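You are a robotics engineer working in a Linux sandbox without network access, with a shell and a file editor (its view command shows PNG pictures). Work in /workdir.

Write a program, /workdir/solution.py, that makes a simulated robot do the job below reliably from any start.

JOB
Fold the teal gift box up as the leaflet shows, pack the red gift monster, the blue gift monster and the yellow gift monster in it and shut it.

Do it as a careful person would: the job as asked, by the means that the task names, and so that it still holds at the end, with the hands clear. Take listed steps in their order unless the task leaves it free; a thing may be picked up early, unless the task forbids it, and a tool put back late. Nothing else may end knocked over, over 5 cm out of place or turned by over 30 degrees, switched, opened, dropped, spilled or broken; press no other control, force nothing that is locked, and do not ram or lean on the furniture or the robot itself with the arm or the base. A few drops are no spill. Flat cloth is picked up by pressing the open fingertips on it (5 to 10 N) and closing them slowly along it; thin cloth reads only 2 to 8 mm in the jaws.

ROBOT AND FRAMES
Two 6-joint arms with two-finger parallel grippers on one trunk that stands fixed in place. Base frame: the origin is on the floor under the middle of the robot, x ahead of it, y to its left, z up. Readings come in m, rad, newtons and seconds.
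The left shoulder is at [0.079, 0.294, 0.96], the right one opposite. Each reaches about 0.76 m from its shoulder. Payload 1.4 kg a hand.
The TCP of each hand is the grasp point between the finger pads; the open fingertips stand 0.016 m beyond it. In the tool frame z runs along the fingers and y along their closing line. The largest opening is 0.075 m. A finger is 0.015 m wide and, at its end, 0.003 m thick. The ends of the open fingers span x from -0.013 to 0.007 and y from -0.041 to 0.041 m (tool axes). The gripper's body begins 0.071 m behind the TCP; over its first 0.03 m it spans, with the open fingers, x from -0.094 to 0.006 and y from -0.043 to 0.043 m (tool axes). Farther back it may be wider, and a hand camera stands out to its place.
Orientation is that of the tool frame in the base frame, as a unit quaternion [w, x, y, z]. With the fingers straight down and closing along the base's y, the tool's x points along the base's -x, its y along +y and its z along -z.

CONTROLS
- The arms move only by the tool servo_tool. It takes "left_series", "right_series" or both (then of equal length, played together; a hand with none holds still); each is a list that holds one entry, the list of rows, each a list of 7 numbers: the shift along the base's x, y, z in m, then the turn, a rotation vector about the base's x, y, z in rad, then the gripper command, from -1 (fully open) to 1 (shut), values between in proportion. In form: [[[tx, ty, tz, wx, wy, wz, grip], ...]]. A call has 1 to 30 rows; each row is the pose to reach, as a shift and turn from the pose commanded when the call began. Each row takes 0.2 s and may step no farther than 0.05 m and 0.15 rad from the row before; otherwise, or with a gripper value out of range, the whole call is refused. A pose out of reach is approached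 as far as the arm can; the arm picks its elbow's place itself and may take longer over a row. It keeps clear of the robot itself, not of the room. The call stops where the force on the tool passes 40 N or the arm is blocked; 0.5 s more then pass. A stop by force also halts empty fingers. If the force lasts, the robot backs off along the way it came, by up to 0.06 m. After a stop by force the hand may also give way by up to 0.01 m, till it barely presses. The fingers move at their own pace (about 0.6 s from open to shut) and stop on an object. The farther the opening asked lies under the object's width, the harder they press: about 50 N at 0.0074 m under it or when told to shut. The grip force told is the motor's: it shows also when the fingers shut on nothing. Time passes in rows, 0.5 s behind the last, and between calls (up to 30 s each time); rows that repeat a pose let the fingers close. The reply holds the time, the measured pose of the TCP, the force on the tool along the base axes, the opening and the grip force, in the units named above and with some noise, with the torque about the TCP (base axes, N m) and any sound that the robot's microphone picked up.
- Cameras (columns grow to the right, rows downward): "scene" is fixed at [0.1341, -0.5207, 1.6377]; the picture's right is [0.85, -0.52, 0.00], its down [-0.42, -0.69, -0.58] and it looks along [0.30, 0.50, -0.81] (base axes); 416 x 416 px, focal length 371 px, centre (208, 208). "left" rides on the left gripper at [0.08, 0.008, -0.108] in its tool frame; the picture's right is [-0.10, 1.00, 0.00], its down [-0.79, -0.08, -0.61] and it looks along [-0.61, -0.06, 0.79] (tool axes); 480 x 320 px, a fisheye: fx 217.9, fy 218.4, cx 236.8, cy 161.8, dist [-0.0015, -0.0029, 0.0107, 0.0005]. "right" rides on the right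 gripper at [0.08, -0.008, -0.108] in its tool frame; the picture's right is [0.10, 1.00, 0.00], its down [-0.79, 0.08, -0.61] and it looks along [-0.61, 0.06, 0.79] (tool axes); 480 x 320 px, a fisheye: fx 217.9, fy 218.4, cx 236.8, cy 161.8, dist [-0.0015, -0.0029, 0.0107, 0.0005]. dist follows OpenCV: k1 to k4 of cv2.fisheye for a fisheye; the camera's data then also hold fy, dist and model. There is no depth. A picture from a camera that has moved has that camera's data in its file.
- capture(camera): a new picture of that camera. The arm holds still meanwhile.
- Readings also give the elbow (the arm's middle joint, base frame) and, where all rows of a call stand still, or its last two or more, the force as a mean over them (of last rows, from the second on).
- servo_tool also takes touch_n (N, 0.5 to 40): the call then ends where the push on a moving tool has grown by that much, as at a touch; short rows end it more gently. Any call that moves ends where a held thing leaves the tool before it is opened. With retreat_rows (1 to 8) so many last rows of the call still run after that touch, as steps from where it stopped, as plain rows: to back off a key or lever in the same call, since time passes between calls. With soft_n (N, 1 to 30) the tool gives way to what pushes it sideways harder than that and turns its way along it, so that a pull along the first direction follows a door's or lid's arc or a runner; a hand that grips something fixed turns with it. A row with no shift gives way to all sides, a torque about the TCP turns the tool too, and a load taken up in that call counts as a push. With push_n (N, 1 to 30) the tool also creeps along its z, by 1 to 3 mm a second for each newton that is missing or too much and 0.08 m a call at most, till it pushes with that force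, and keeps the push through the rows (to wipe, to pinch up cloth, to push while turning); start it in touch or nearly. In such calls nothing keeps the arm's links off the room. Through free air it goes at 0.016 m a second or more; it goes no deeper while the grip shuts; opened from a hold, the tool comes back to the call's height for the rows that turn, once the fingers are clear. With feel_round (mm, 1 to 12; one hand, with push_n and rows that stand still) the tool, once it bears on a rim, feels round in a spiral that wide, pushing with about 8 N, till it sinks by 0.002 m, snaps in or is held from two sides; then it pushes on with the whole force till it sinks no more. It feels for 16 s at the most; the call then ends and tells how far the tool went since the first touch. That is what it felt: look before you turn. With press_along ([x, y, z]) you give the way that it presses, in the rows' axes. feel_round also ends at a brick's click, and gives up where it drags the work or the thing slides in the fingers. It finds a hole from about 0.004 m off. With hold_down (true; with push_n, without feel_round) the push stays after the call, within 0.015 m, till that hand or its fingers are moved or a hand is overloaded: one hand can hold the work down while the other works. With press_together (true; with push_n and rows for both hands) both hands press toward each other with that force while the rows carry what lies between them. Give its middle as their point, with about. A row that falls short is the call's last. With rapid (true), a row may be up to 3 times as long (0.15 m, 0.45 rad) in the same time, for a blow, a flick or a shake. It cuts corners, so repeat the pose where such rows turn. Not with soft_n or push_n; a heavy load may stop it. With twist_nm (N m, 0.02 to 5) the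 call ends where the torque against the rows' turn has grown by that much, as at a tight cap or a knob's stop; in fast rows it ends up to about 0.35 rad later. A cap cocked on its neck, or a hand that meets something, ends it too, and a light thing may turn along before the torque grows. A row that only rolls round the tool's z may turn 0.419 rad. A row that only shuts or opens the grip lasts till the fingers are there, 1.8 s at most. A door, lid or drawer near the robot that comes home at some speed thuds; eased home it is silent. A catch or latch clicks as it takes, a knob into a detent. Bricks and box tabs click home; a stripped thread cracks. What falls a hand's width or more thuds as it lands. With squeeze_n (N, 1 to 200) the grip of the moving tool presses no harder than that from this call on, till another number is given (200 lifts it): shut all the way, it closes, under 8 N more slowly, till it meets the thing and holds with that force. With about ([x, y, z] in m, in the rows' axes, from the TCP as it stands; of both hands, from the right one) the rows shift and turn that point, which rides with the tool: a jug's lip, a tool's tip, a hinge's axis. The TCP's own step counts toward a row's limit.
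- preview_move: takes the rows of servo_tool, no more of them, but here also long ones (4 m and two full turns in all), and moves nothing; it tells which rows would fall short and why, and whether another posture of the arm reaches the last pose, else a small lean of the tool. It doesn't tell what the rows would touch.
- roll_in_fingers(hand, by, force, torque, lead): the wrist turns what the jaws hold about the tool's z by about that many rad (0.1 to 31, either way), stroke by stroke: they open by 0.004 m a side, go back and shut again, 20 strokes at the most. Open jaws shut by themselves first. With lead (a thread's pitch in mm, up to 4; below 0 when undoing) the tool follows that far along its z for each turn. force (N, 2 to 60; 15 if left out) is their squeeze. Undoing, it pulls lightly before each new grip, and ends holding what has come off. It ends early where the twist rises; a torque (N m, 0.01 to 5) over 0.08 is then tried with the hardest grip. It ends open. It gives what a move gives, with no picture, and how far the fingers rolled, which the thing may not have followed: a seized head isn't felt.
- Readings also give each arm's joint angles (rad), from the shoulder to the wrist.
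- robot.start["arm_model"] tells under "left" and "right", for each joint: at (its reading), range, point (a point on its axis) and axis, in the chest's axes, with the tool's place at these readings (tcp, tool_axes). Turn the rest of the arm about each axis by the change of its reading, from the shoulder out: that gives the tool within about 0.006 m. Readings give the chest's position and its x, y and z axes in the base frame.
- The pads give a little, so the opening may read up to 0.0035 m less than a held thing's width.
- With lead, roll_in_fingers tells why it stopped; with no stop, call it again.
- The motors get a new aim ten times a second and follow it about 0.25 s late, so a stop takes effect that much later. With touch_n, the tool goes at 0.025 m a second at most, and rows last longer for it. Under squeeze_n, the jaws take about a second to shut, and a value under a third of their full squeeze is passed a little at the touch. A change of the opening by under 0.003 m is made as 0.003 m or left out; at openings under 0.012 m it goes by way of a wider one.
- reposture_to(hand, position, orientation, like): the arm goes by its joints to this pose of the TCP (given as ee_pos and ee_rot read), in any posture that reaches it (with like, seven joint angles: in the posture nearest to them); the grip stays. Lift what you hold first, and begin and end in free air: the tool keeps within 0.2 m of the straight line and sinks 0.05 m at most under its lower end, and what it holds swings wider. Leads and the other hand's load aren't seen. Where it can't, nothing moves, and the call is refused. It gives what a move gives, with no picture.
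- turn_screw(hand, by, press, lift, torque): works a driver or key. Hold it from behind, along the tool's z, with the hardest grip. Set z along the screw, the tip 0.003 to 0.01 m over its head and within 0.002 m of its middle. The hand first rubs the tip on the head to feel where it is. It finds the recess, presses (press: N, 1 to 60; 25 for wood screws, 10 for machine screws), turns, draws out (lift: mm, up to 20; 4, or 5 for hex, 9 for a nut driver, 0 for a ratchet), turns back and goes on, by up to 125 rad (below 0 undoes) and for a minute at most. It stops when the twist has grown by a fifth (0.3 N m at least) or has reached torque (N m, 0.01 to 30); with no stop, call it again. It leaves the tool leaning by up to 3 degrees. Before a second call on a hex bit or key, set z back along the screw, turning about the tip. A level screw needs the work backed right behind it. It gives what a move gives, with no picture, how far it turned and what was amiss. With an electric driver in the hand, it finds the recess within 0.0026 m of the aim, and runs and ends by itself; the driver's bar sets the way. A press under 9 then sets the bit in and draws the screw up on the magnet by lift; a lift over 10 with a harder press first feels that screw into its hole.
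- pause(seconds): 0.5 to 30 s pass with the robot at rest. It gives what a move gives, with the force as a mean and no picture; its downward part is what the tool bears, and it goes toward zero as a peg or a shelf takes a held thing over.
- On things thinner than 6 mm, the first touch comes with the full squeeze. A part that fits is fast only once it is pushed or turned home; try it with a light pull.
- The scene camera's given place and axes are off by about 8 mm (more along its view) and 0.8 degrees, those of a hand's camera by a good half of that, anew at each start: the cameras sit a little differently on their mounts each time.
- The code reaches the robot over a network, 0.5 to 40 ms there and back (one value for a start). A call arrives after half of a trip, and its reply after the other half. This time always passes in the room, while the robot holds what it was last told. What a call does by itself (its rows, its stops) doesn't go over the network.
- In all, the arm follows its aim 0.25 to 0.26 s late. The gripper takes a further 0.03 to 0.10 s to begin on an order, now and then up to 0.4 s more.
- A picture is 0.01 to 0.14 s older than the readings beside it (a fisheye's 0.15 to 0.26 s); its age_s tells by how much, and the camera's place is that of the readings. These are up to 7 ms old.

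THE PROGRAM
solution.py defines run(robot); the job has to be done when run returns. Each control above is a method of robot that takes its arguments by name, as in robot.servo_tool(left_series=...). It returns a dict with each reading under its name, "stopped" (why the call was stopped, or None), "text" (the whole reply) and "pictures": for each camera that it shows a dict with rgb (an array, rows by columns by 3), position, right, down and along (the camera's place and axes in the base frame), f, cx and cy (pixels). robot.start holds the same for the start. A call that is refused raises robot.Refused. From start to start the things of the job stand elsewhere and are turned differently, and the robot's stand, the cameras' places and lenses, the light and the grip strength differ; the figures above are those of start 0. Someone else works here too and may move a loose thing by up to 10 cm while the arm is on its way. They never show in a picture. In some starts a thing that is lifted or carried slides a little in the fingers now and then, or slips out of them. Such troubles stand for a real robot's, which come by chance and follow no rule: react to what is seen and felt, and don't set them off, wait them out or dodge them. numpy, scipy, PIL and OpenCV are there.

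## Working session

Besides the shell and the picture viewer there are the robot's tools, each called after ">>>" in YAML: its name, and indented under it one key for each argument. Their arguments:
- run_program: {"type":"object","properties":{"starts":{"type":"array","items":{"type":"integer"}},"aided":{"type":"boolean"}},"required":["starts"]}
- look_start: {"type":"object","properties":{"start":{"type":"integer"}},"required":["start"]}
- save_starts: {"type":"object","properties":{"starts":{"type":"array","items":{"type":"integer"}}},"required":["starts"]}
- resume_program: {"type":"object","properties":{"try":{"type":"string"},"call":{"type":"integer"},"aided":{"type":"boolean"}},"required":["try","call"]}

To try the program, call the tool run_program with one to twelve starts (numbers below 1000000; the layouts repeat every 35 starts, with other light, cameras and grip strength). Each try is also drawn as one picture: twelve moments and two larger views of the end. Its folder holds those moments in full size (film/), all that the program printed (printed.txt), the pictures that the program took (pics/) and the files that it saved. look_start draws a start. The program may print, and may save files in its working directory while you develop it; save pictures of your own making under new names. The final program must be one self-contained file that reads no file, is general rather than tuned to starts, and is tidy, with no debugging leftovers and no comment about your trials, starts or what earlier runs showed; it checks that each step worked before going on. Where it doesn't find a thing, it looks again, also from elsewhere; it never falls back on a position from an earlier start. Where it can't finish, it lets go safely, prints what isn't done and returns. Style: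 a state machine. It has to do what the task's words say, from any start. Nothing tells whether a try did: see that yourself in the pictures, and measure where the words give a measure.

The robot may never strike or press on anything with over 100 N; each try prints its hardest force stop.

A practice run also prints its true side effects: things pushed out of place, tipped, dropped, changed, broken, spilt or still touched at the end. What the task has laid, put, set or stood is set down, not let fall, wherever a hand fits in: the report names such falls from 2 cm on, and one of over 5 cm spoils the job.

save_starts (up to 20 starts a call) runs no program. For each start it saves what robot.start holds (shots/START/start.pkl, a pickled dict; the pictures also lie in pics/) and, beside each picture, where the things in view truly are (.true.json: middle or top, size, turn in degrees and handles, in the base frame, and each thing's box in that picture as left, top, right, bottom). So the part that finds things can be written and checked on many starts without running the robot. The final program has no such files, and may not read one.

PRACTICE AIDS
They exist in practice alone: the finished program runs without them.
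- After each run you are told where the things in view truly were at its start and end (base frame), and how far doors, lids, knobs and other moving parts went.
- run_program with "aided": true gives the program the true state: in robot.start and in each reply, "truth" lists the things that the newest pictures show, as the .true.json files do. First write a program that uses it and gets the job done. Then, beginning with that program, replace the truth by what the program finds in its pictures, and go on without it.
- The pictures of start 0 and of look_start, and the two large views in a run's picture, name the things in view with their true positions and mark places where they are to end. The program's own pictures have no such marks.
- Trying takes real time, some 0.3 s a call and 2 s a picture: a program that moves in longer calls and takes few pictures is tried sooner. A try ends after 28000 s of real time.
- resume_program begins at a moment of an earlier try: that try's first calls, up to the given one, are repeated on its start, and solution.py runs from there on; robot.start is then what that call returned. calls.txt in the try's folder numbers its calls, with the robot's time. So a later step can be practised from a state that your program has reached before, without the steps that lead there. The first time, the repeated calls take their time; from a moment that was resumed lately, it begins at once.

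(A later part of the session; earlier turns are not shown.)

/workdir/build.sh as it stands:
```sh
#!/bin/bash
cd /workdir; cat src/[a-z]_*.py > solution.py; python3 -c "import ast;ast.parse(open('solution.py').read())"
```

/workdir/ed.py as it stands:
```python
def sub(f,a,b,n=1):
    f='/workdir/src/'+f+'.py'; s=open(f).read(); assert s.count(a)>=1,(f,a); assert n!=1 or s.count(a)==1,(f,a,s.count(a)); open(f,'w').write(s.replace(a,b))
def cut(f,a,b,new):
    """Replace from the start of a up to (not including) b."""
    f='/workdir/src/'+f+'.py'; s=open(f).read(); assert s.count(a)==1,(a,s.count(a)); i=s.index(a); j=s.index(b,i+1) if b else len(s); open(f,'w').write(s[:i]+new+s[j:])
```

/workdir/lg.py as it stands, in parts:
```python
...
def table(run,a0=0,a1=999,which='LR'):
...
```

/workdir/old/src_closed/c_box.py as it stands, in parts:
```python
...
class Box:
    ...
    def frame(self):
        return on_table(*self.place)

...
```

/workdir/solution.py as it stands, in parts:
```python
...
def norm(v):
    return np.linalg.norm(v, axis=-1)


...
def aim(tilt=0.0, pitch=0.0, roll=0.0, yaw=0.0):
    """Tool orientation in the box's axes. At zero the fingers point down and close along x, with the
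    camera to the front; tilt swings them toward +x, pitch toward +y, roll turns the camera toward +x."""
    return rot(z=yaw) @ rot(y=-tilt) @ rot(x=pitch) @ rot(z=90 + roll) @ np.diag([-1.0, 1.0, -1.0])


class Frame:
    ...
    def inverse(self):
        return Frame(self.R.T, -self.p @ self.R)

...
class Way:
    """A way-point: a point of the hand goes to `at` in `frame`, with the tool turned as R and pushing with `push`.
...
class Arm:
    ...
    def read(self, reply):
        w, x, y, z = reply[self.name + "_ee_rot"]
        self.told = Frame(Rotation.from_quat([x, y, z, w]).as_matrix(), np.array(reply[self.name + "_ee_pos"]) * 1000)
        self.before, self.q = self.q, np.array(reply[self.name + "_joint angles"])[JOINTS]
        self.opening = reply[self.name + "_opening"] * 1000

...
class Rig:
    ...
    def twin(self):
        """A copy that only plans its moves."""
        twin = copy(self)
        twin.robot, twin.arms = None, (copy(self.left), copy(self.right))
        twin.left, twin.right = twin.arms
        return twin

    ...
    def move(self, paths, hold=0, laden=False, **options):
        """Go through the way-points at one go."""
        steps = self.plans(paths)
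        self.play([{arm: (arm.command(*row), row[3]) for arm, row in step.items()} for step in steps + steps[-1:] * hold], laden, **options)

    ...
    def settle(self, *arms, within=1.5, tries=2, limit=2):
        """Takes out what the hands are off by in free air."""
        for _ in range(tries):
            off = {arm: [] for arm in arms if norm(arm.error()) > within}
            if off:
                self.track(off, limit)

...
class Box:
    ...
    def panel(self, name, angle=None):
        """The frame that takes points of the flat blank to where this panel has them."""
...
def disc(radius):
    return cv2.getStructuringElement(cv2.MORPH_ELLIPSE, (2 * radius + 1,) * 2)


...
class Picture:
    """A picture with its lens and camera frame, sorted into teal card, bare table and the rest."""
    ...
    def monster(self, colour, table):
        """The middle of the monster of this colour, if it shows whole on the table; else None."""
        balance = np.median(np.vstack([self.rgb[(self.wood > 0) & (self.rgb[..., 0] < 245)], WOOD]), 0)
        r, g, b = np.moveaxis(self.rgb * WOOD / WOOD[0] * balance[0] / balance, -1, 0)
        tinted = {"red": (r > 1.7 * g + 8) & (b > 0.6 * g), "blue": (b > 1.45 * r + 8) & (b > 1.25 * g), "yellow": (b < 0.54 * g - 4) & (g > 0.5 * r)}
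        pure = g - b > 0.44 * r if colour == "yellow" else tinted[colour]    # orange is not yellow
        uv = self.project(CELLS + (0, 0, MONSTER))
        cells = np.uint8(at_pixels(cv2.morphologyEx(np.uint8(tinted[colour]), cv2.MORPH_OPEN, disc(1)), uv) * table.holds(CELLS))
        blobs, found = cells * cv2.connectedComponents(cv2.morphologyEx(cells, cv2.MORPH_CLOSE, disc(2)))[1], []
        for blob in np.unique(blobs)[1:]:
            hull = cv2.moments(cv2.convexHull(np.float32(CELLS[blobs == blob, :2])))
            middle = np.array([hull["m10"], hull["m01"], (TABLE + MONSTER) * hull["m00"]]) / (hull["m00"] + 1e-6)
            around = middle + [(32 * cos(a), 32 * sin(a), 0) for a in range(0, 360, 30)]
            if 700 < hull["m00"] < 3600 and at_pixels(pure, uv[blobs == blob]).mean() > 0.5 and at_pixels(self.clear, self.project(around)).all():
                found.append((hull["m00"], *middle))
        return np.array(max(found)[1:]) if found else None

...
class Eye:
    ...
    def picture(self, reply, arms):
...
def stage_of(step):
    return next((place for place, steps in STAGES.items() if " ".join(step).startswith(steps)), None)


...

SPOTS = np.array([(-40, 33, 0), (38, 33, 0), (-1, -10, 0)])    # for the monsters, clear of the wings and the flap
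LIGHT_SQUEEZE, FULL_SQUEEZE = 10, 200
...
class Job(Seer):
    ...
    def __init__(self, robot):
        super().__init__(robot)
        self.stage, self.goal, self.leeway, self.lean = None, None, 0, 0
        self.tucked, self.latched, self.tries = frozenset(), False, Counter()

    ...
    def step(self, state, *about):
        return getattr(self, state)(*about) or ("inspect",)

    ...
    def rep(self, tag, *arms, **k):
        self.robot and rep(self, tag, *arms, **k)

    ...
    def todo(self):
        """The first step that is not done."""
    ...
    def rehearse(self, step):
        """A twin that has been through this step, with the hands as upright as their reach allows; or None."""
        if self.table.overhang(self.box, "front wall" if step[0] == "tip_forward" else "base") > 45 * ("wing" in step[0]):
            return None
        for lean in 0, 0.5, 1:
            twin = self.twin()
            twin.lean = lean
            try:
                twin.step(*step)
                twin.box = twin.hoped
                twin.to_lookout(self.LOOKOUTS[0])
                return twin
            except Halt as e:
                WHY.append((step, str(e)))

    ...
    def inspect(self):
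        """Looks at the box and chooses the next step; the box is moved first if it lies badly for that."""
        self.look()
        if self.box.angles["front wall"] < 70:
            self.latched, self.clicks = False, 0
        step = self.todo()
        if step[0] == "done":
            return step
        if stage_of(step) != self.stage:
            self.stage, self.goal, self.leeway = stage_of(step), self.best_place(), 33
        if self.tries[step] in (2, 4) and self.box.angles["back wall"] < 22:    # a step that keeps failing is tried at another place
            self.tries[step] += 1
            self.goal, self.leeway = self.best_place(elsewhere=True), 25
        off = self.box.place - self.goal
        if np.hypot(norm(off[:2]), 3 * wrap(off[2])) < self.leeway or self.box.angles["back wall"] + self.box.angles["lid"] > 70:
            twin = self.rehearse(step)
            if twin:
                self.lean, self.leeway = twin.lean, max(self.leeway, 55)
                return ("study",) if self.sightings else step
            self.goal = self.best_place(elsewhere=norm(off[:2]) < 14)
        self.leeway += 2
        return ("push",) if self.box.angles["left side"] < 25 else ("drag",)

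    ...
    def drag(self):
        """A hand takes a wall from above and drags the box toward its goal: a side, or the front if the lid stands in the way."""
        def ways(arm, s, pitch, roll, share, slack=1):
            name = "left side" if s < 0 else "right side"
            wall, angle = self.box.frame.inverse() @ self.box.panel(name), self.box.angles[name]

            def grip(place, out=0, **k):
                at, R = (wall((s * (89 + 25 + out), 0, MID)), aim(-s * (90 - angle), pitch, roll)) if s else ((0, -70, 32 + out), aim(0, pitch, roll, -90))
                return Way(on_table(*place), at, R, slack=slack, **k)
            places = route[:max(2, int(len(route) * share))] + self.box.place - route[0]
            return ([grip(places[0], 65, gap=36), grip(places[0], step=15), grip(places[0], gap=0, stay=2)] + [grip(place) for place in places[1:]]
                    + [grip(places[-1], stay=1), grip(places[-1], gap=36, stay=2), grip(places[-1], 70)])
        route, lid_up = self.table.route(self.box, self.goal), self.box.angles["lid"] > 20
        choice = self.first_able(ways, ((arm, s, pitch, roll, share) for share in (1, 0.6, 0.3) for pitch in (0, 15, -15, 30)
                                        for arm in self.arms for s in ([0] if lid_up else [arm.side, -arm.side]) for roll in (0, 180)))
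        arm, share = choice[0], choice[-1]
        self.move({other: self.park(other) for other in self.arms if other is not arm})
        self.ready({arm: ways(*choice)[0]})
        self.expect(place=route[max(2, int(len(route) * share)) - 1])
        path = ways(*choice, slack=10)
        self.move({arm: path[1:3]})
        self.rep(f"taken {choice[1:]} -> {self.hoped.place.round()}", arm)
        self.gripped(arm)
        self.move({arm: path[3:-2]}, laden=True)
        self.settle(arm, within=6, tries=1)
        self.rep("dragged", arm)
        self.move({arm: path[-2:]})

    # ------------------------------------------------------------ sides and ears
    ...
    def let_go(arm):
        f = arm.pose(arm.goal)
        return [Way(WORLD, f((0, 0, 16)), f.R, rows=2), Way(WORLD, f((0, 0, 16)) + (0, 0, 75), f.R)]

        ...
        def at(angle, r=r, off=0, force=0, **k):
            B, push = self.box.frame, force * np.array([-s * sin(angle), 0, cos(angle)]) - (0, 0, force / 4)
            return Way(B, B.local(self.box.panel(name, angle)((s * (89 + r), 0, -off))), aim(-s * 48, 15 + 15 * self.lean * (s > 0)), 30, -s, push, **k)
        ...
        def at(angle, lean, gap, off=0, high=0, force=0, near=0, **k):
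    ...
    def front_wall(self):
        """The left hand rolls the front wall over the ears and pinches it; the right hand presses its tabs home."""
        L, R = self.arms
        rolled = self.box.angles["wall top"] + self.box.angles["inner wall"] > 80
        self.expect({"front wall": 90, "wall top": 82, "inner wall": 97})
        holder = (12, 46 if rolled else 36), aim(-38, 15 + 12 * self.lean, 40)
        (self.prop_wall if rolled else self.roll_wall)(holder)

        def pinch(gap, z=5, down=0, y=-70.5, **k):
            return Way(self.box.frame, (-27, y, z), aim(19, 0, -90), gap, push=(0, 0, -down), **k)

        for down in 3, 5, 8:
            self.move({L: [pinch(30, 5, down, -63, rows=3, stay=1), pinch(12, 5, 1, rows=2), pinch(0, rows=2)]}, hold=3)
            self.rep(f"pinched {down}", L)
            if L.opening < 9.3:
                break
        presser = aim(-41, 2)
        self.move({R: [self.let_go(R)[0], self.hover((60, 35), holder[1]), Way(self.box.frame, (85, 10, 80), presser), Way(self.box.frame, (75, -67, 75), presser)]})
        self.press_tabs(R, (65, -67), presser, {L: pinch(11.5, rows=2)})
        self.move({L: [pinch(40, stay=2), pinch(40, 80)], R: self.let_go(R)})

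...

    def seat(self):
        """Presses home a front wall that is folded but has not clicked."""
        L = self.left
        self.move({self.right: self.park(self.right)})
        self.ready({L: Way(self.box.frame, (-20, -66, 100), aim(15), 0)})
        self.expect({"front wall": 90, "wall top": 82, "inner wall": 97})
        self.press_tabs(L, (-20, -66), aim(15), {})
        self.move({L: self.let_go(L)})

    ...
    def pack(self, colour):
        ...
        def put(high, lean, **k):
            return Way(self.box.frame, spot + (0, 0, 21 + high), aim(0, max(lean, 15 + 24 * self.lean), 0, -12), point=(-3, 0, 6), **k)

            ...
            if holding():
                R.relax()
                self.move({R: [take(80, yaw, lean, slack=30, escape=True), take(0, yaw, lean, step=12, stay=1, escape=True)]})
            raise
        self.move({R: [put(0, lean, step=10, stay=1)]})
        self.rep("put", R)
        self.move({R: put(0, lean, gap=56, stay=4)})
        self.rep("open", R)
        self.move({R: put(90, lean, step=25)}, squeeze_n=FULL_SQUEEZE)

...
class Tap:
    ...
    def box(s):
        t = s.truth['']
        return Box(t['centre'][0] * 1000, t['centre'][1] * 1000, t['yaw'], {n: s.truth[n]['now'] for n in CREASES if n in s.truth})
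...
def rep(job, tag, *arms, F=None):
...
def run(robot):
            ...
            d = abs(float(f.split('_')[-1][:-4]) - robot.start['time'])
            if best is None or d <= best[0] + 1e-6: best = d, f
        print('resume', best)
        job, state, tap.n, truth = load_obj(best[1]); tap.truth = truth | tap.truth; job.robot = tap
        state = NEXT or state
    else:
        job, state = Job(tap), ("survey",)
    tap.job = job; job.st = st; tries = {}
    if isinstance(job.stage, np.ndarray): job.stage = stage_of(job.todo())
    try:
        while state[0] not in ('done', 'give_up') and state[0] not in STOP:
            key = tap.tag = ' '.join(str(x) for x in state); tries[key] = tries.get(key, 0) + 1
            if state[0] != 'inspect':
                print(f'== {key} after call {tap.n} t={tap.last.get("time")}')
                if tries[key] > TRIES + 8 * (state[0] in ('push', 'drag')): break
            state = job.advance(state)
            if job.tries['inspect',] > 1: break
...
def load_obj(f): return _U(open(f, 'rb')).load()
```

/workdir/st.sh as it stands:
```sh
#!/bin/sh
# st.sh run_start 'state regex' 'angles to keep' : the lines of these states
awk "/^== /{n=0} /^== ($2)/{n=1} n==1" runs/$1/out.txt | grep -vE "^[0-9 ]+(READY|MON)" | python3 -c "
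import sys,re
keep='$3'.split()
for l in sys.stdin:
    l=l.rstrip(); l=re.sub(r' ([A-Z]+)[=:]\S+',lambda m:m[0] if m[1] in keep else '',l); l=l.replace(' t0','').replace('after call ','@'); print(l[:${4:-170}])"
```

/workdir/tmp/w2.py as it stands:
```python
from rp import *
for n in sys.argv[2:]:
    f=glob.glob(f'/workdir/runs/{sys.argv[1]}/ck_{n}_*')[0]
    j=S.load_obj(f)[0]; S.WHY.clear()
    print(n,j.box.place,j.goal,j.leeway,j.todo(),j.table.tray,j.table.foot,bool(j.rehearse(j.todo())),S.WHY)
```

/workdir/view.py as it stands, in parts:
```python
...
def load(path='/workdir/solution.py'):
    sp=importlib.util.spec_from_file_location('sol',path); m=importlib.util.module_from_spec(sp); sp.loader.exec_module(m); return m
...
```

```bash
cd /workdir; cat > tmp/e1.py <<'E'
import sys; sys.path.insert(0,'/workdir')
from ed import *
sub('d_sight','cv2.morphologyEx(cells, cv2.MORPH_CLOSE, disc(2))','cv2.morphologyEx(cells, cv2.MORPH_CLOSE, disc(4))')
sub('d_sight','700 < hull["m00"] < 3600','600 < hull["m00"] < 3600')
sub('g_job','SPOTS = np.array([(-40, 33, 0), (38, 33, 0), (-1, -10, 0)])','SPOTS = np.array([(-39, 30, 0), (39, 30, 0), (0, -12, 0)])')
sub('g_job','self.move({R: put(90, lean, step=25)}','self.move({R: put(90, lean, step=25, slack=30)}')
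sub('g_job','''            wall, angle = self.box.frame.inverse() @ self.box.panel(name), self.box.angles[name]
''','''            angle = 91 if self.latched else self.box.angles[name]
            wall = self.box.frame.inverse() @ self.box.panel(name, angle)
''')
sub('g_job','''        route, lid_up = self.table.route(self.box, self.goal), self.box.angles["lid"] > 20
''','''        missed = (self.goal - self.box.place) * (self.goal is self.dragged_to and norm(self.goal - self.box.place) < 25)
        route, lid_up = self.table.route(self.box, self.goal + 0.7 * missed), self.box.angles["lid"] > 20
''')
sub('g_job','''        self.rep("dragged", arm)
''','''        self.rep("dragged", arm)
        self.dragged_to = self.goal
''')
sub('g_job','self.stage, self.goal, self.leeway, self.lean = None, None, 0, 0','self.stage, self.goal, self.dragged_to, self.leeway, self.lean = None, None, None, 0, 0')
sub('g_job','self.lean, self.leeway = twin.lean, max(self.leeway, 55)','self.lean, self.leeway, self.dragged_to = twin.lean, max(self.leeway, 55), None')
sub('g_job','> 45 * ("wing" in step[0]):','> 45 * ("wing" in step[0]) + 8 * bool(self.robot):')
cut('g_job','''        self.press_tabs(R, (65, -67), presser''','''    def seat(self):''','''        loosen = [pinch(0, pull=1.5, rows=2), pinch(11.5, pull=1.5, rows=2, stay=2), pinch(11.5)]    # the inner wall must slide, but not spring off
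        self.press_tabs(R, (65, -67), presser, {L: loosen})
        self.move({L: [pinch(40, stay=2), pinch(40, 80)], R: self.let_go(R)})

    def press_tabs(self, arm, at, R, meanwhile):
        """Presses on the inner edge of the front wall's top, and a little to either side of it, till both tabs click."""
        def tip(aside, z, down=0, **k):
            return Way(self.box.frame, (at[0], at[1] + aside, z), R, 0, push=(0, down / 20, -down), **k)
        for aside in 0, 5, -5:
            self.move({arm: tip(aside, 64, step=8, stay=1)})
            self.settle(arm, within=2.5, tries=3)
            self.rep("above", arm)
            self.move({arm: tip(aside, 53, 7, step=6, rows=2)}, hold=1)
            for down in 9, 15:
                self.move({arm: tip(aside, 53, down, rows=2, stay=2)} | meanwhile)
                self.rep(f"press {down}", arm, *meanwhile)
                self.latched = self.clicks > 1 or not self.robot
                if self.latched:
                    break
            self.move({arm: [tip(aside, 53, 3, rows=3), tip(aside, 53, rows=2)]})
            if self.latched:
                break

''')
sub('g_job','''def pinch(gap, z=5, down=0, y=-70.5, **k):
            return Way(self.box.frame, (-27, y, z), aim(19, 0, -90), gap, push=(0, 0, -down), **k)''','''def pinch(gap, z=5, down=0, y=-70.5, pull=0, **k):
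            return Way(self.box.frame, (-27, y, z), aim(19, 0, -90), gap, push=(0, -pull, -down), **k)''')
sub('z_dev',"    if isinstance(job.stage, np.ndarray): job.stage = stage_of(job.todo())","    job.dragged_to = getattr(job, 'dragged_to', None)")
E
cp solution.py tmp/sol_old.py; python3 tmp/e1.py && sh build.sh; cd tmp; cat > md.py <<'E'
"""old against new monster detector on logged pictures"""
import sys,glob,pickle; sys.path.insert(0,'/workdir/tmp'); sys.path.insert(0,'/workdir')
import numpy as np,cv2, solution as S, sol_old as O
from collections import Counter
C=Counter()
for run in sorted(sum((glob.glob('/workdir/runs/'+a+'*') for a in sys.argv[1:]),[])):
    L=pickle.load(open(f'{run}/log.pkl','rb')); ck=sorted(glob.glob(f'{run}/ck_*.pkl'),key=lambda f:int(f.split('ck_')[1].split('_')[0]))
    job=S.load_obj(ck[-1])[0]; eyes={e.name:e for e in job.eyes}
    first=min([e['n'] for e in L if e['tag']=='back_wall']+[999])
    for e in L:
        if e['call']!='capture' or e['n']<first or 'scene' in e['pics']: continue
        for a in job.arms: a.read(e['r']); a.sent_q=e['arms'][a.name]['sent']
        name=list(e['pics'])[0]; p=eyes[name].picture({'pictures':e['pics']},job.arms)
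        M=[np.array(t['centre'])*1000 for k,t in e['truth'].items() if k.startswith('gift monster')]
        for c in S.COLOURS:
            a,b=O.Picture.monster(p,c,job.table),p.monster(c,job.table)
            d=[None if x is None else round(min(S.norm(m[:2]-x[:2]) for m in M)) for x in (a,b)]
            k=tuple('none' if x is None else 'ok' if x<28 else 'far' for x in d); C[k]+=1
            if 'far' in k or k==('ok','none') or k==('ok','ok') and S.norm(a-b)>6: print(run[-2:],e['n'],e['tag'],name,c,d,b)
print(C)
E
python3 md.py 097_start7[1-9] 097_start8 093_start6 | tail -30
```

```text
60 444 pack blue right yellow [32, 32] [ 364.547 -124.313  760.   ]
65 383 back_wall left red [31, 31] [ 565.867 -231.045  760.   ]
65 383 back_wall left yellow [29, 29] [ 395.016 -226.526  760.   ]
65 405 pack red right red [33, 33] [ 572.638 -236.194  760.   ]
65 408 pack red right red [38, 38] [ 562.5 -237.5  760. ]
65 427 pack blue right blue [29, 29] [ 486.639 -234.694  760.   ]
65 430 pack blue right blue [33, 33] [ 481.785 -235.945  760.   ]
65 453 pack yellow right yellow [29, 29] [ 406.552 -238.88   760.   ]
65 456 pack yellow right blue [48, 29] [447.519  77.542 760.   ]
65 456 pack yellow right yellow [29, 29] [ 402.057 -235.859  760.   ]
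69 325 lid_flap left yellow [29, 29] [ 414.505 -209.57   760.   ]
73 331 lid_flap left blue [None, 50] [ 511.7 -151.1  760. ]
74 429 pack yellow right blue [26, 6] [459.992 101.97  760.   ]
80 376 back_wall left red [29, 29] [ 396.686 -256.489  760.   ]
80 376 back_wall left blue [29, 29] [ 478.56  -238.728  760.   ]
80 386 lid_flap left yellow [37, 37] [ 544.543 -227.621  760.   ]
80 398 pack red right yellow [30, 30] [ 538.847 -216.371  760.   ]
80 401 pack red right blue [30, 30] [ 457.946 -230.866  760.   ]
80 401 pack red right yellow [34, 34] [ 531.829 -216.006  760.   ]
80 422 pack blue right yellow [30, 30] [ 538.472 -215.66   760.   ]
80 425 pack blue right blue [28, 28] [ 459.715 -230.541  760.   ]
80 425 pack blue right yellow [34, 34] [ 534.03  -216.694  760.   ]
80 446 pack yellow right red [28, 28] [385.217  92.333 760.   ]
80 446 pack yellow right blue [31, 31] [458.747  76.131 760.   ]
80 446 pack yellow right yellow [29, 29] [ 541.329 -215.536  760.   ]
80 449 pack yellow right blue [38, 38] [456.694  68.871 760.   ]
80 449 pack yellow right yellow [34, 34] [ 537.415 -219.218  760.   ]
80 470 shut right blue [29, 29] [457.8    77.732 760.   ]
81 323 inspect left yellow [16, 6] [ 396.949 -119.167  760.   ]
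Counter({('ok', 'ok'): 818, ('none', 'none'): 483, ('none', 'ok'): 42, ('far', 'far'): 33, ('none', 'far'): 1})
```

```bash
cd /workdir; sed -i 's/^TRIES, KEEP, STOP, NEXT = .*/TRIES, KEEP, STOP, NEXT = 3, False, ("raise_wing",), None/' src/z_dev.py; sh build.sh; python3 -c "import solution"; cd tmp; python3 w2.py 097_start80 208
```

```text
208 [432.368 125.792 -78.961] [428 130 -84] 55 ('front_wall',) [ 475. -235.   12.] [775. 775.] True []
```

>>> resume_program:
  try: "097_start80"
  call: 208
  aided: true

```text
start 80: the program ran to its end; ended at 365 s after 36 calls; force stops 0; side effects: none; picture: runs/098_start80/film.png
truly, at the start (base frame, m): teal gift box middle [0.414, 0.123, 0.741], turned -71.0 degrees; gift monster middle [0.399, -0.228, 0.76], turned -77.0 degrees; teal gift box inside top [0.415, 0.123, 0.743], turned -71.0 degrees; gift monster middle [0.479, -0.21, 0.759], turned -77.0 degrees; gift monster middle [0.556, -0.192, 0.76], turned -77.0 degrees; teal gift box inner wall middle [0.268, 0.072, 0.741], turned to 0.0 degrees (shut 90.0, open 0.0); teal gift box wall top middle [0.294, 0.081, 0.741], turned to -0.0 degrees (shut 90.0, open 0.0); teal gift box front wall middle [0.32, 0.09, 0.741], turned to -0.0 degrees (shut 90.0, open 0.0); teal gift box right front ear middle [0.357, -0.017, 0.741], turned to -0.0 degrees (shut 90.0, open 0.0); teal gift box left front ear middle [0.282, 0.197, 0.741], turned to -0.0 degrees (shut 90.0, open 0.0); teal gift box right side middle [0.451, 0.015, 0.741], turned to 0.0 degrees (shut 90.0, open 0.0); teal gift box left side middle [0.376, 0.23, 0.741], turned to 0.0 degrees (shut 90.0, open 0.0); teal gift box back wall middle [0.507, 0.155, 0.741], turned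 to -0.0 degrees (shut 90.0, open 0.0); teal gift box right back ear middle [0.544, 0.048, 0.741], turned to 0.0 degrees (shut 90.0, open 0.0); teal gift box left back ear middle [0.469, 0.262, 0.741], turned to 0.0 degrees (shut 90.0, open 0.0); gift tray middle [0.478, -0.21, 0.745], turned -77.0 degrees
truly, at the end (base frame, m): teal gift box middle [0.335, 0.135, 0.742], turned -87.0 degrees; gift monster middle [0.399, -0.228, 0.76], turned -77.0 degrees; teal gift box inside top [0.337, 0.135, 0.743], turned -87.0 degrees; gift monster middle [0.479, -0.21, 0.759], turned -77.0 degrees; gift monster middle [0.556, -0.192, 0.76], turned -77.0 degrees; teal gift box right side middle [0.339, 0.046, 0.766], turned to 90.5 degrees (shut 90.0, open 0.0); teal gift box left side middle [0.331, 0.223, 0.766], turned to 91.2 degrees (shut 90.0, open 0.0); teal gift box right back ear middle [0.408, 0.077, 0.766], turned to 91.9 degrees (shut 90.0, open 0.0); teal gift box left back ear middle [0.402, 0.199, 0.766], turned to 91.1 degrees (shut 90.0, open 0.0); teal gift box wall top middle [0.264, 0.131, 0.791], turned to 81.6 degrees (shut 90.0, open 0.0); teal gift box inner wall middle [0.268, 0.132, 0.767], turned to 97.4 degrees (shut 90.0, open 0.0); teal gift box front wall middle [0.261, 0.131, 0.766], turned to 89.5 degrees (shut 90.0, open 0.0); teal gift box back wall middle [0.434, 0.14, 0.742], turned to -0.2 degrees (shut 90.0, open 0.0); teal gift box left lid wing middle [0.525, 0.247, 0.742], turned to 0.2 degrees (shut 90.0, open 0.0); teal gift box right lid wing middle [0.535, 0.041, 0.742], turned to 1.2 degrees (shut 90.0, open 0.0); teal gift box lid middle [0.527, 0.144, 0.741], turned to 0.2 degrees (shut 90.0, open 0.0)
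truly, parts that move: teal gift box inner wall turns from 90 (shut) to 0 (open) degrees: 0 at the start, 0 to 109.8 on the way, 97.4 at the end; teal gift box wall top turns from 90 (shut) to 0 (open) degrees: -0 at the start, -0 to 98.1 on the way, 81.6 at the end; teal gift box front wall turns from 90 (shut) to 0 (open) degrees: -0 at the start, -0 to 90.6 on the way, 89.5 at the end; teal gift box right front ear turns from 90 (shut) to 0 (open) degrees: -0 at the start, -75.6 to 172 on the way, 89.6 at the end; teal gift box left front ear turns from 90 (shut) to 0 (open) degrees: -0 at the start, -78.9 to 172 on the way, 89.6 at the end; teal gift box right side turns from 90 (shut) to 0 (open) degrees: 0 at the start, -0.1 to 160 on the way, 90.5 at the end; teal gift box left side turns from 90 (shut) to 0 (open) degrees: 0 at the start, -2.8 to 161.3 on the way, 91.2 at the end; teal gift box back wall turns from 90 (shut) to 0 (open) degrees: -0 at the start, -1.9 to 3.4 on the way, -0.2 at the end
```

```bash
cd /workdir; ./st.sh 098_start80 "front_wall|seat|drag" "FW WT IW" 170 | cut -c1-170 | tail -n +8
```

```text
219 over: L tip(-23 -66 21) err(2 7 -3) F(-0 -2 -3) g44.7 | box [427 143 741] -77 FW=90 WT=97 IW=50
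220 pinched 3: L tip(-24 -69 8) err(3 2 3) F(-0 0 -1) g8.6 | box [428 143 741] -77 FW=90 WT=70 IW=110
225 above: R tip(64 -65 73) err(-1 2 9) F(-1 -0 -2) g0.0 | box [428 144 742] -77 t1 FW=90 WT=71 IW=109
   ODD 227 {'heard': 'click, click'}
227 press 9: R tip(69 -71 52) err(4 -4 -0) F(-2 0 -10) g0.0 L tip(-24 -70 8) err(3 0 3) F(-0 0 -1) g11.6 | box [427 144 742] -77 FW=90 WT=82 IW=99
233 LOOK [  7.8 -14.3  -2.1] 83136 0 | box [427 144 742] -77 FW=90 WT=82 IW=97
== drag @233 t=347.8
238 taken (-1, 0, 0, 1) -> [340. 125. -90.]: L tip(-91 -3 23) err(-2 -2 -3) F(0 0 -0) g2.1 | box [428 143 741] -77 FW=90 WT=82 IW=97
239 dragged: L tip(-104 -79 24) err(-3 -2 -2) F(0 0 0) g2.0 | box [336 136 742] -87 FW=90 WT=82 IW=97
244 LOOK [  6.3 -10.6  -2.3] 91972 0 | box [335 135 742] -87 FW=90 WT=82 IW=97
```

```bash
cd /workdir && ls src && cat src/z_dev.py && wc -l src/*.py && cat build.sh x.sh s.sh
```

```text
a_geom.py
b_arm.py
c_box.py
d_sight.py
e_eyes.py
f_table.py
g_job.py
h_run.py
z_dev.py


# ---------------------------------------------------------------- development harness
import glob, os, pickle, sys, traceback
np.set_printoptions(precision=3, suppress=True, linewidth=220)
AB = {n: ''.join(w[0] for w in n.split()).upper() if ' ' in n else n.upper() for n in CREASES}


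class Tap:
    """Counts and logs calls, and keeps the truth."""
    def __init__(s, robot):
        s.robot = robot; s.Refused = robot.Refused; s.start = robot.start; s.n = 0; s.truth = {}; s.log = []; s.looks = []; s.job = None; s.tag = ''
        s.last = robot.start; s.note(robot.start)
    def note(s, r):
        for t in r.get('truth') or []:
            n = t['name'].replace('teal gift box', '').strip()
            if n == 'gift monster': n += str(sum(k.startswith(n) and v['n'] == s.n for k, v in s.truth.items()))
            s.truth[n] = dict(t, n=s.n)
    def __getattr__(s, name):
        if name.startswith('__'): raise AttributeError(name)
        def call(**k):
            r = getattr(s.robot, name)(**k); s.n += 1; s.note(r)
            if 'left_ee_pos' in r: s.last = r
            odd = {x: r[x] for x in r if not x.startswith(('left_', 'right_', 'chest', 'left joints', 'right joints')) and x not in ('stopped', 'text', 'time', 'pictures', 'truth', 'taken', 'stops so far')}
            if r['stopped'] or odd: print('   ODD', s.n, str(r['stopped'] or odd)[:150])
            arms = {a.name: dict(goal=a.goal.copy(), sent=a.sent_q.copy(), offset=a.offset.copy(), reach=a.reach.copy(), push=a.push.copy(), sense=a.sense.copy()) for a in s.job.arms} if s.job else {}
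            s.log.append(dict(n=s.n, call=name, tag=s.tag, r={x: v for x, v in s.last.items() if x not in ('pictures', 'truth', 'arm_model')}, pics=r.get('pictures'), truth=dict(s.truth), arms=arms))
            return r
        return call
    def box(s):
        t = s.truth['']
        return Box(t['centre'][0] * 1000, t['centre'][1] * 1000, t['yaw'], {n: s.truth[n]['now'] for n in CREASES if n in s.truth})
    def state(s):
        if '' not in s.truth: return ''
        b = s.truth['']
        return f"box {np.round(np.array(b['centre'])*1000).astype(int)} {b['yaw']:.0f} t{b['tilt']}{'' if b['n']==s.n else '?'} " + ' '.join(f"{AB[n]}={s.truth[n]['now']:.0f}{'' if s.truth[n]['n']==s.n else '?'}" for n in CREASES if n in s.truth and abs(s.truth[n]['now']) > 1.6)


def rep(job, tag, *arms, F=None):
    t = job.robot; F = F or job.box.frame; out = []
    for a in arms:
        f = a.force(a.sent_q - a.q - a.sense * a.friction(a.q))
        r = lambda v: ' '.join(f'{x:.0f}' for x in v)
        out.append(f"{a.name[0].upper()} tip({r(F.local(a.pose()((0,0,16))))}) err({r(-a.error() @ F.R)}) F({r(f @ F.R)}) g{a.opening:.1f}")
    print(f'{t.n:3d} {tag}:', ' '.join(out), '|', t.state())


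def note(job, tag, box, pictures):
    t = job.robot
    t.looks.append(dict(n=t.n, tag=tag, box=(box.place, box.angles), before=(job.box.place, job.box.angles), hoped=(job.hoped.place, job.hoped.angles), loose=set(job.loose),
                        cams=[(p.eye.name, p.camera.R, p.camera.p) for p in pictures]))
    if tag == 'calibrated':
        for e in job.eyes: print('   ', np.round(e.error * np.repeat([1e3, 1, 1e3], [6, 3, 3]), 1))
        print('    chi', [[round(p.chi) for p in ps] for b, ps in job.sightings])
    if '' not in t.truth: return print(f'{t.n:3d} {tag.upper()}', box.place, round(getattr(box, 'right', 0)), round(getattr(box, 'wrong', 0)), ' '.join(f'{AB[n]}={a:.0f}' for n, a in box.angles.items() if abs(a) > 3))
    T = t.box()
    bad = ' '.join(f"{AB[n]}:{box.angles[n]:.0f}/{T.angles[n]:.0f}" for n in CREASES if n in t.truth and t.truth[n]['n'] > t.n - 3 and abs(box.angles[n] - T.angles[n]) > 4)
    print(f'{t.n:3d} {tag.upper()}', np.round(wrap(box.place - T.place), 1), round(getattr(box, 'right', 0)), round(getattr(box, 'wrong', 0)), bad, '|', t.state() if tag == 'look' else '')


def note_monsters(job):
    t = job.robot
    if job.box.angles['lid flap'] < 30: return
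    M = [np.array(v['centre']) * 1000 for k, v in t.truth.items() if k.startswith('gift monster') and v['n'] > t.n - 2]
    print(f'{t.n:3d} MON', *[f'{c[0]}{job.box.frame.local(p)[:2].round().astype(int).tolist()}' for c, p in job.monsters.items()], sorted(job.packed), '|', *[t.box().frame.local(m).round().astype(int).tolist() for m in M])


def run(robot):
    import time
    sys.stdout = open('out.txt', 'w', buffering=1); t0 = time.time()
    tap = Tap(robot); st = int(os.getcwd().split('start')[-1].split('_')[0])
    if robot.start.get('time', 0) > 0:
        best = None
        for f in sorted(glob.glob(f'/workdir/runs/*start{st}/ck_*.pkl')):
            d = abs(float(f.split('_')[-1][:-4]) - robot.start['time'])
            if best is None or d <= best[0] + 1e-6: best = d, f
        print('resume', best)
        job, state, tap.n, truth = load_obj(best[1]); tap.truth = truth | tap.truth; job.robot = tap
        state = NEXT or state
    else:
        job, state = Job(tap), ("survey",)
    tap.job = job; job.st = st; tries = {}
    job.dragged_to = getattr(job, 'dragged_to', None)
    try:
        while state[0] not in ('done', 'give_up') and state[0] not in STOP:
            key = tap.tag = ' '.join(str(x) for x in state); tries[key] = tries.get(key, 0) + 1
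            if state[0] != 'inspect':
                print(f'== {key} after call {tap.n} t={tap.last.get("time")}')
                if tries[key] > TRIES + 8 * (state[0] in ('push', 'drag')): break
            state = job.advance(state)
            if job.tries['inspect',] > 1: break
            if not job.sightings or KEEP:
                job.robot = None; save_obj((job, state, tap.n, tap.truth), f'ck_{tap.n}_{tap.last["time"]:.2f}.pkl'); job.robot = tap
        print(f'== END {state} after call {tap.n} t={tap.last.get("time")} real={time.time() - t0:.0f} cpu={time.process_time():.0f}', tap.state())
    except Exception:
        print(traceback.format_exc()[-700:]); print(tap.n, tap.state())
    finally:
        pickle.dump(tap.log, open('log.pkl', 'wb')); pickle.dump(tap.looks, open('looks.pkl', 'wb'))


TRIES, KEEP, STOP, NEXT = 3, False, ("raise_wing",), None


class _P(pickle.Pickler):
    def persistent_id(s, o): return o.__name__ if isinstance(o, type) and globals().get(o.__name__) is o and o.__name__ != 'Rotation' else None
class _U(pickle.Unpickler):
    def persistent_load(s, n): return globals()[n]
def save_obj(o, f):
    with open(f, 'wb') as h: _P(h).dump(o)
def load_obj(f): return _U(open(f, 'rb')).load()
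   109 src/a_geom.py
   296 src/b_arm.py
   126 src/c_box.py
   211 src/d_sight.py
   226 src/e_eyes.py
   136 src/f_table.py
   879 src/g_job.py
     8 src/h_run.py
   110 src/z_dev.py
  2101 total
#!/bin/bash
cd /workdir; cat src/[a-z]_*.py > solution.py; python3 -c "import ast;ast.parse(open('solution.py').read())"
#!/bin/sh
# only what is unusual in each run: halts, repeated states, the end
python3 - "$@" <<'P'
import sys,glob,re,collections
for d in sorted(glob.glob('/workdir/runs/'+sys.argv[1]+'*')):
    T=open(d+'/out.txt').read().split('\n'); seen=collections.Counter(); out=[]
    for l in T:
        m=re.match(r'== (.*) after call (\d+)',l)
        if m and not l.startswith('== END'):
            seen[m[1]]+=1
            if seen[m[1]]>1 and m[1] not in('push','drag') and not (m[1].startswith('press_side') and seen[m[1]]==2) or m[1] in('seat','press_lid'): out.append(f'{m[1]}@{m[2]}')
        if 'HALT' in l or 'Error' in l: out.append('['+re.sub(r'the move was cut short |the force on the tool passed its limit at|\(the readings.*|hand out of reach, approached as far as the arm can','',l.strip()[5:])[:90]+']')
        if l.startswith('== END'): out.append(re.sub(r"== | after call| real.*cpu| box.*?(?=BW)| LS=.*|[(',)]",' ',l))
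    print(d[-8:],f"push{seen['push']} drag{seen['drag']}",*out)
P
#!/bin/sh
# summary of a run: the chain of states, with halts
for d in /workdir/runs/$1*; do echo "#### $(basename $d)"; grep -E "^==|HALT|ODD|Error" $d/out.txt | grep -vE "ODD [0-9]+ stopped|HALT.*cut short \((left|right) hand out" | sed -E "s/the move was cut short \(stopped in //; s/the force on the tool passed its limit at/F/; s/\(the readings.*//; s/hand out of reach, approached as far as the arm can': .row [0-9]+//; s/\{'heard': 'click, click'\}/cc/; s/ \(hand on some.*//" | awk '/^== END/{print "\n" $0;next} /^==/{sub(/^== /,""); sub(/ after call /,"@"); sub(/ t=.*/,""); gsub(/ left/,"L"); gsub(/ right/,"R"); gsub(/ front/,"f"); gsub(/ back/,"b"); printf "%s ",$0; next} {sub(/^ +/,""); sub(/^(HALT|ODD) /,""); printf "[%s] ", substr($0,1,80)}' | sed 's/turn_ear/tE/g; s/fold_ear/fE/g; s/press_side/pS/g; s/raise_wing/rW/g; s/press_wing/pW/g; s/survey@0 //; s/raise_sides/sides/g; s/tip_forward/tip/g; s/front_wall/FW/g; s/back_wall/BW/g; s/lid_flap/LF/g; s/pack //g; s/ real=.*box/ box/' | cut -c1-${2:-1500}; done
```

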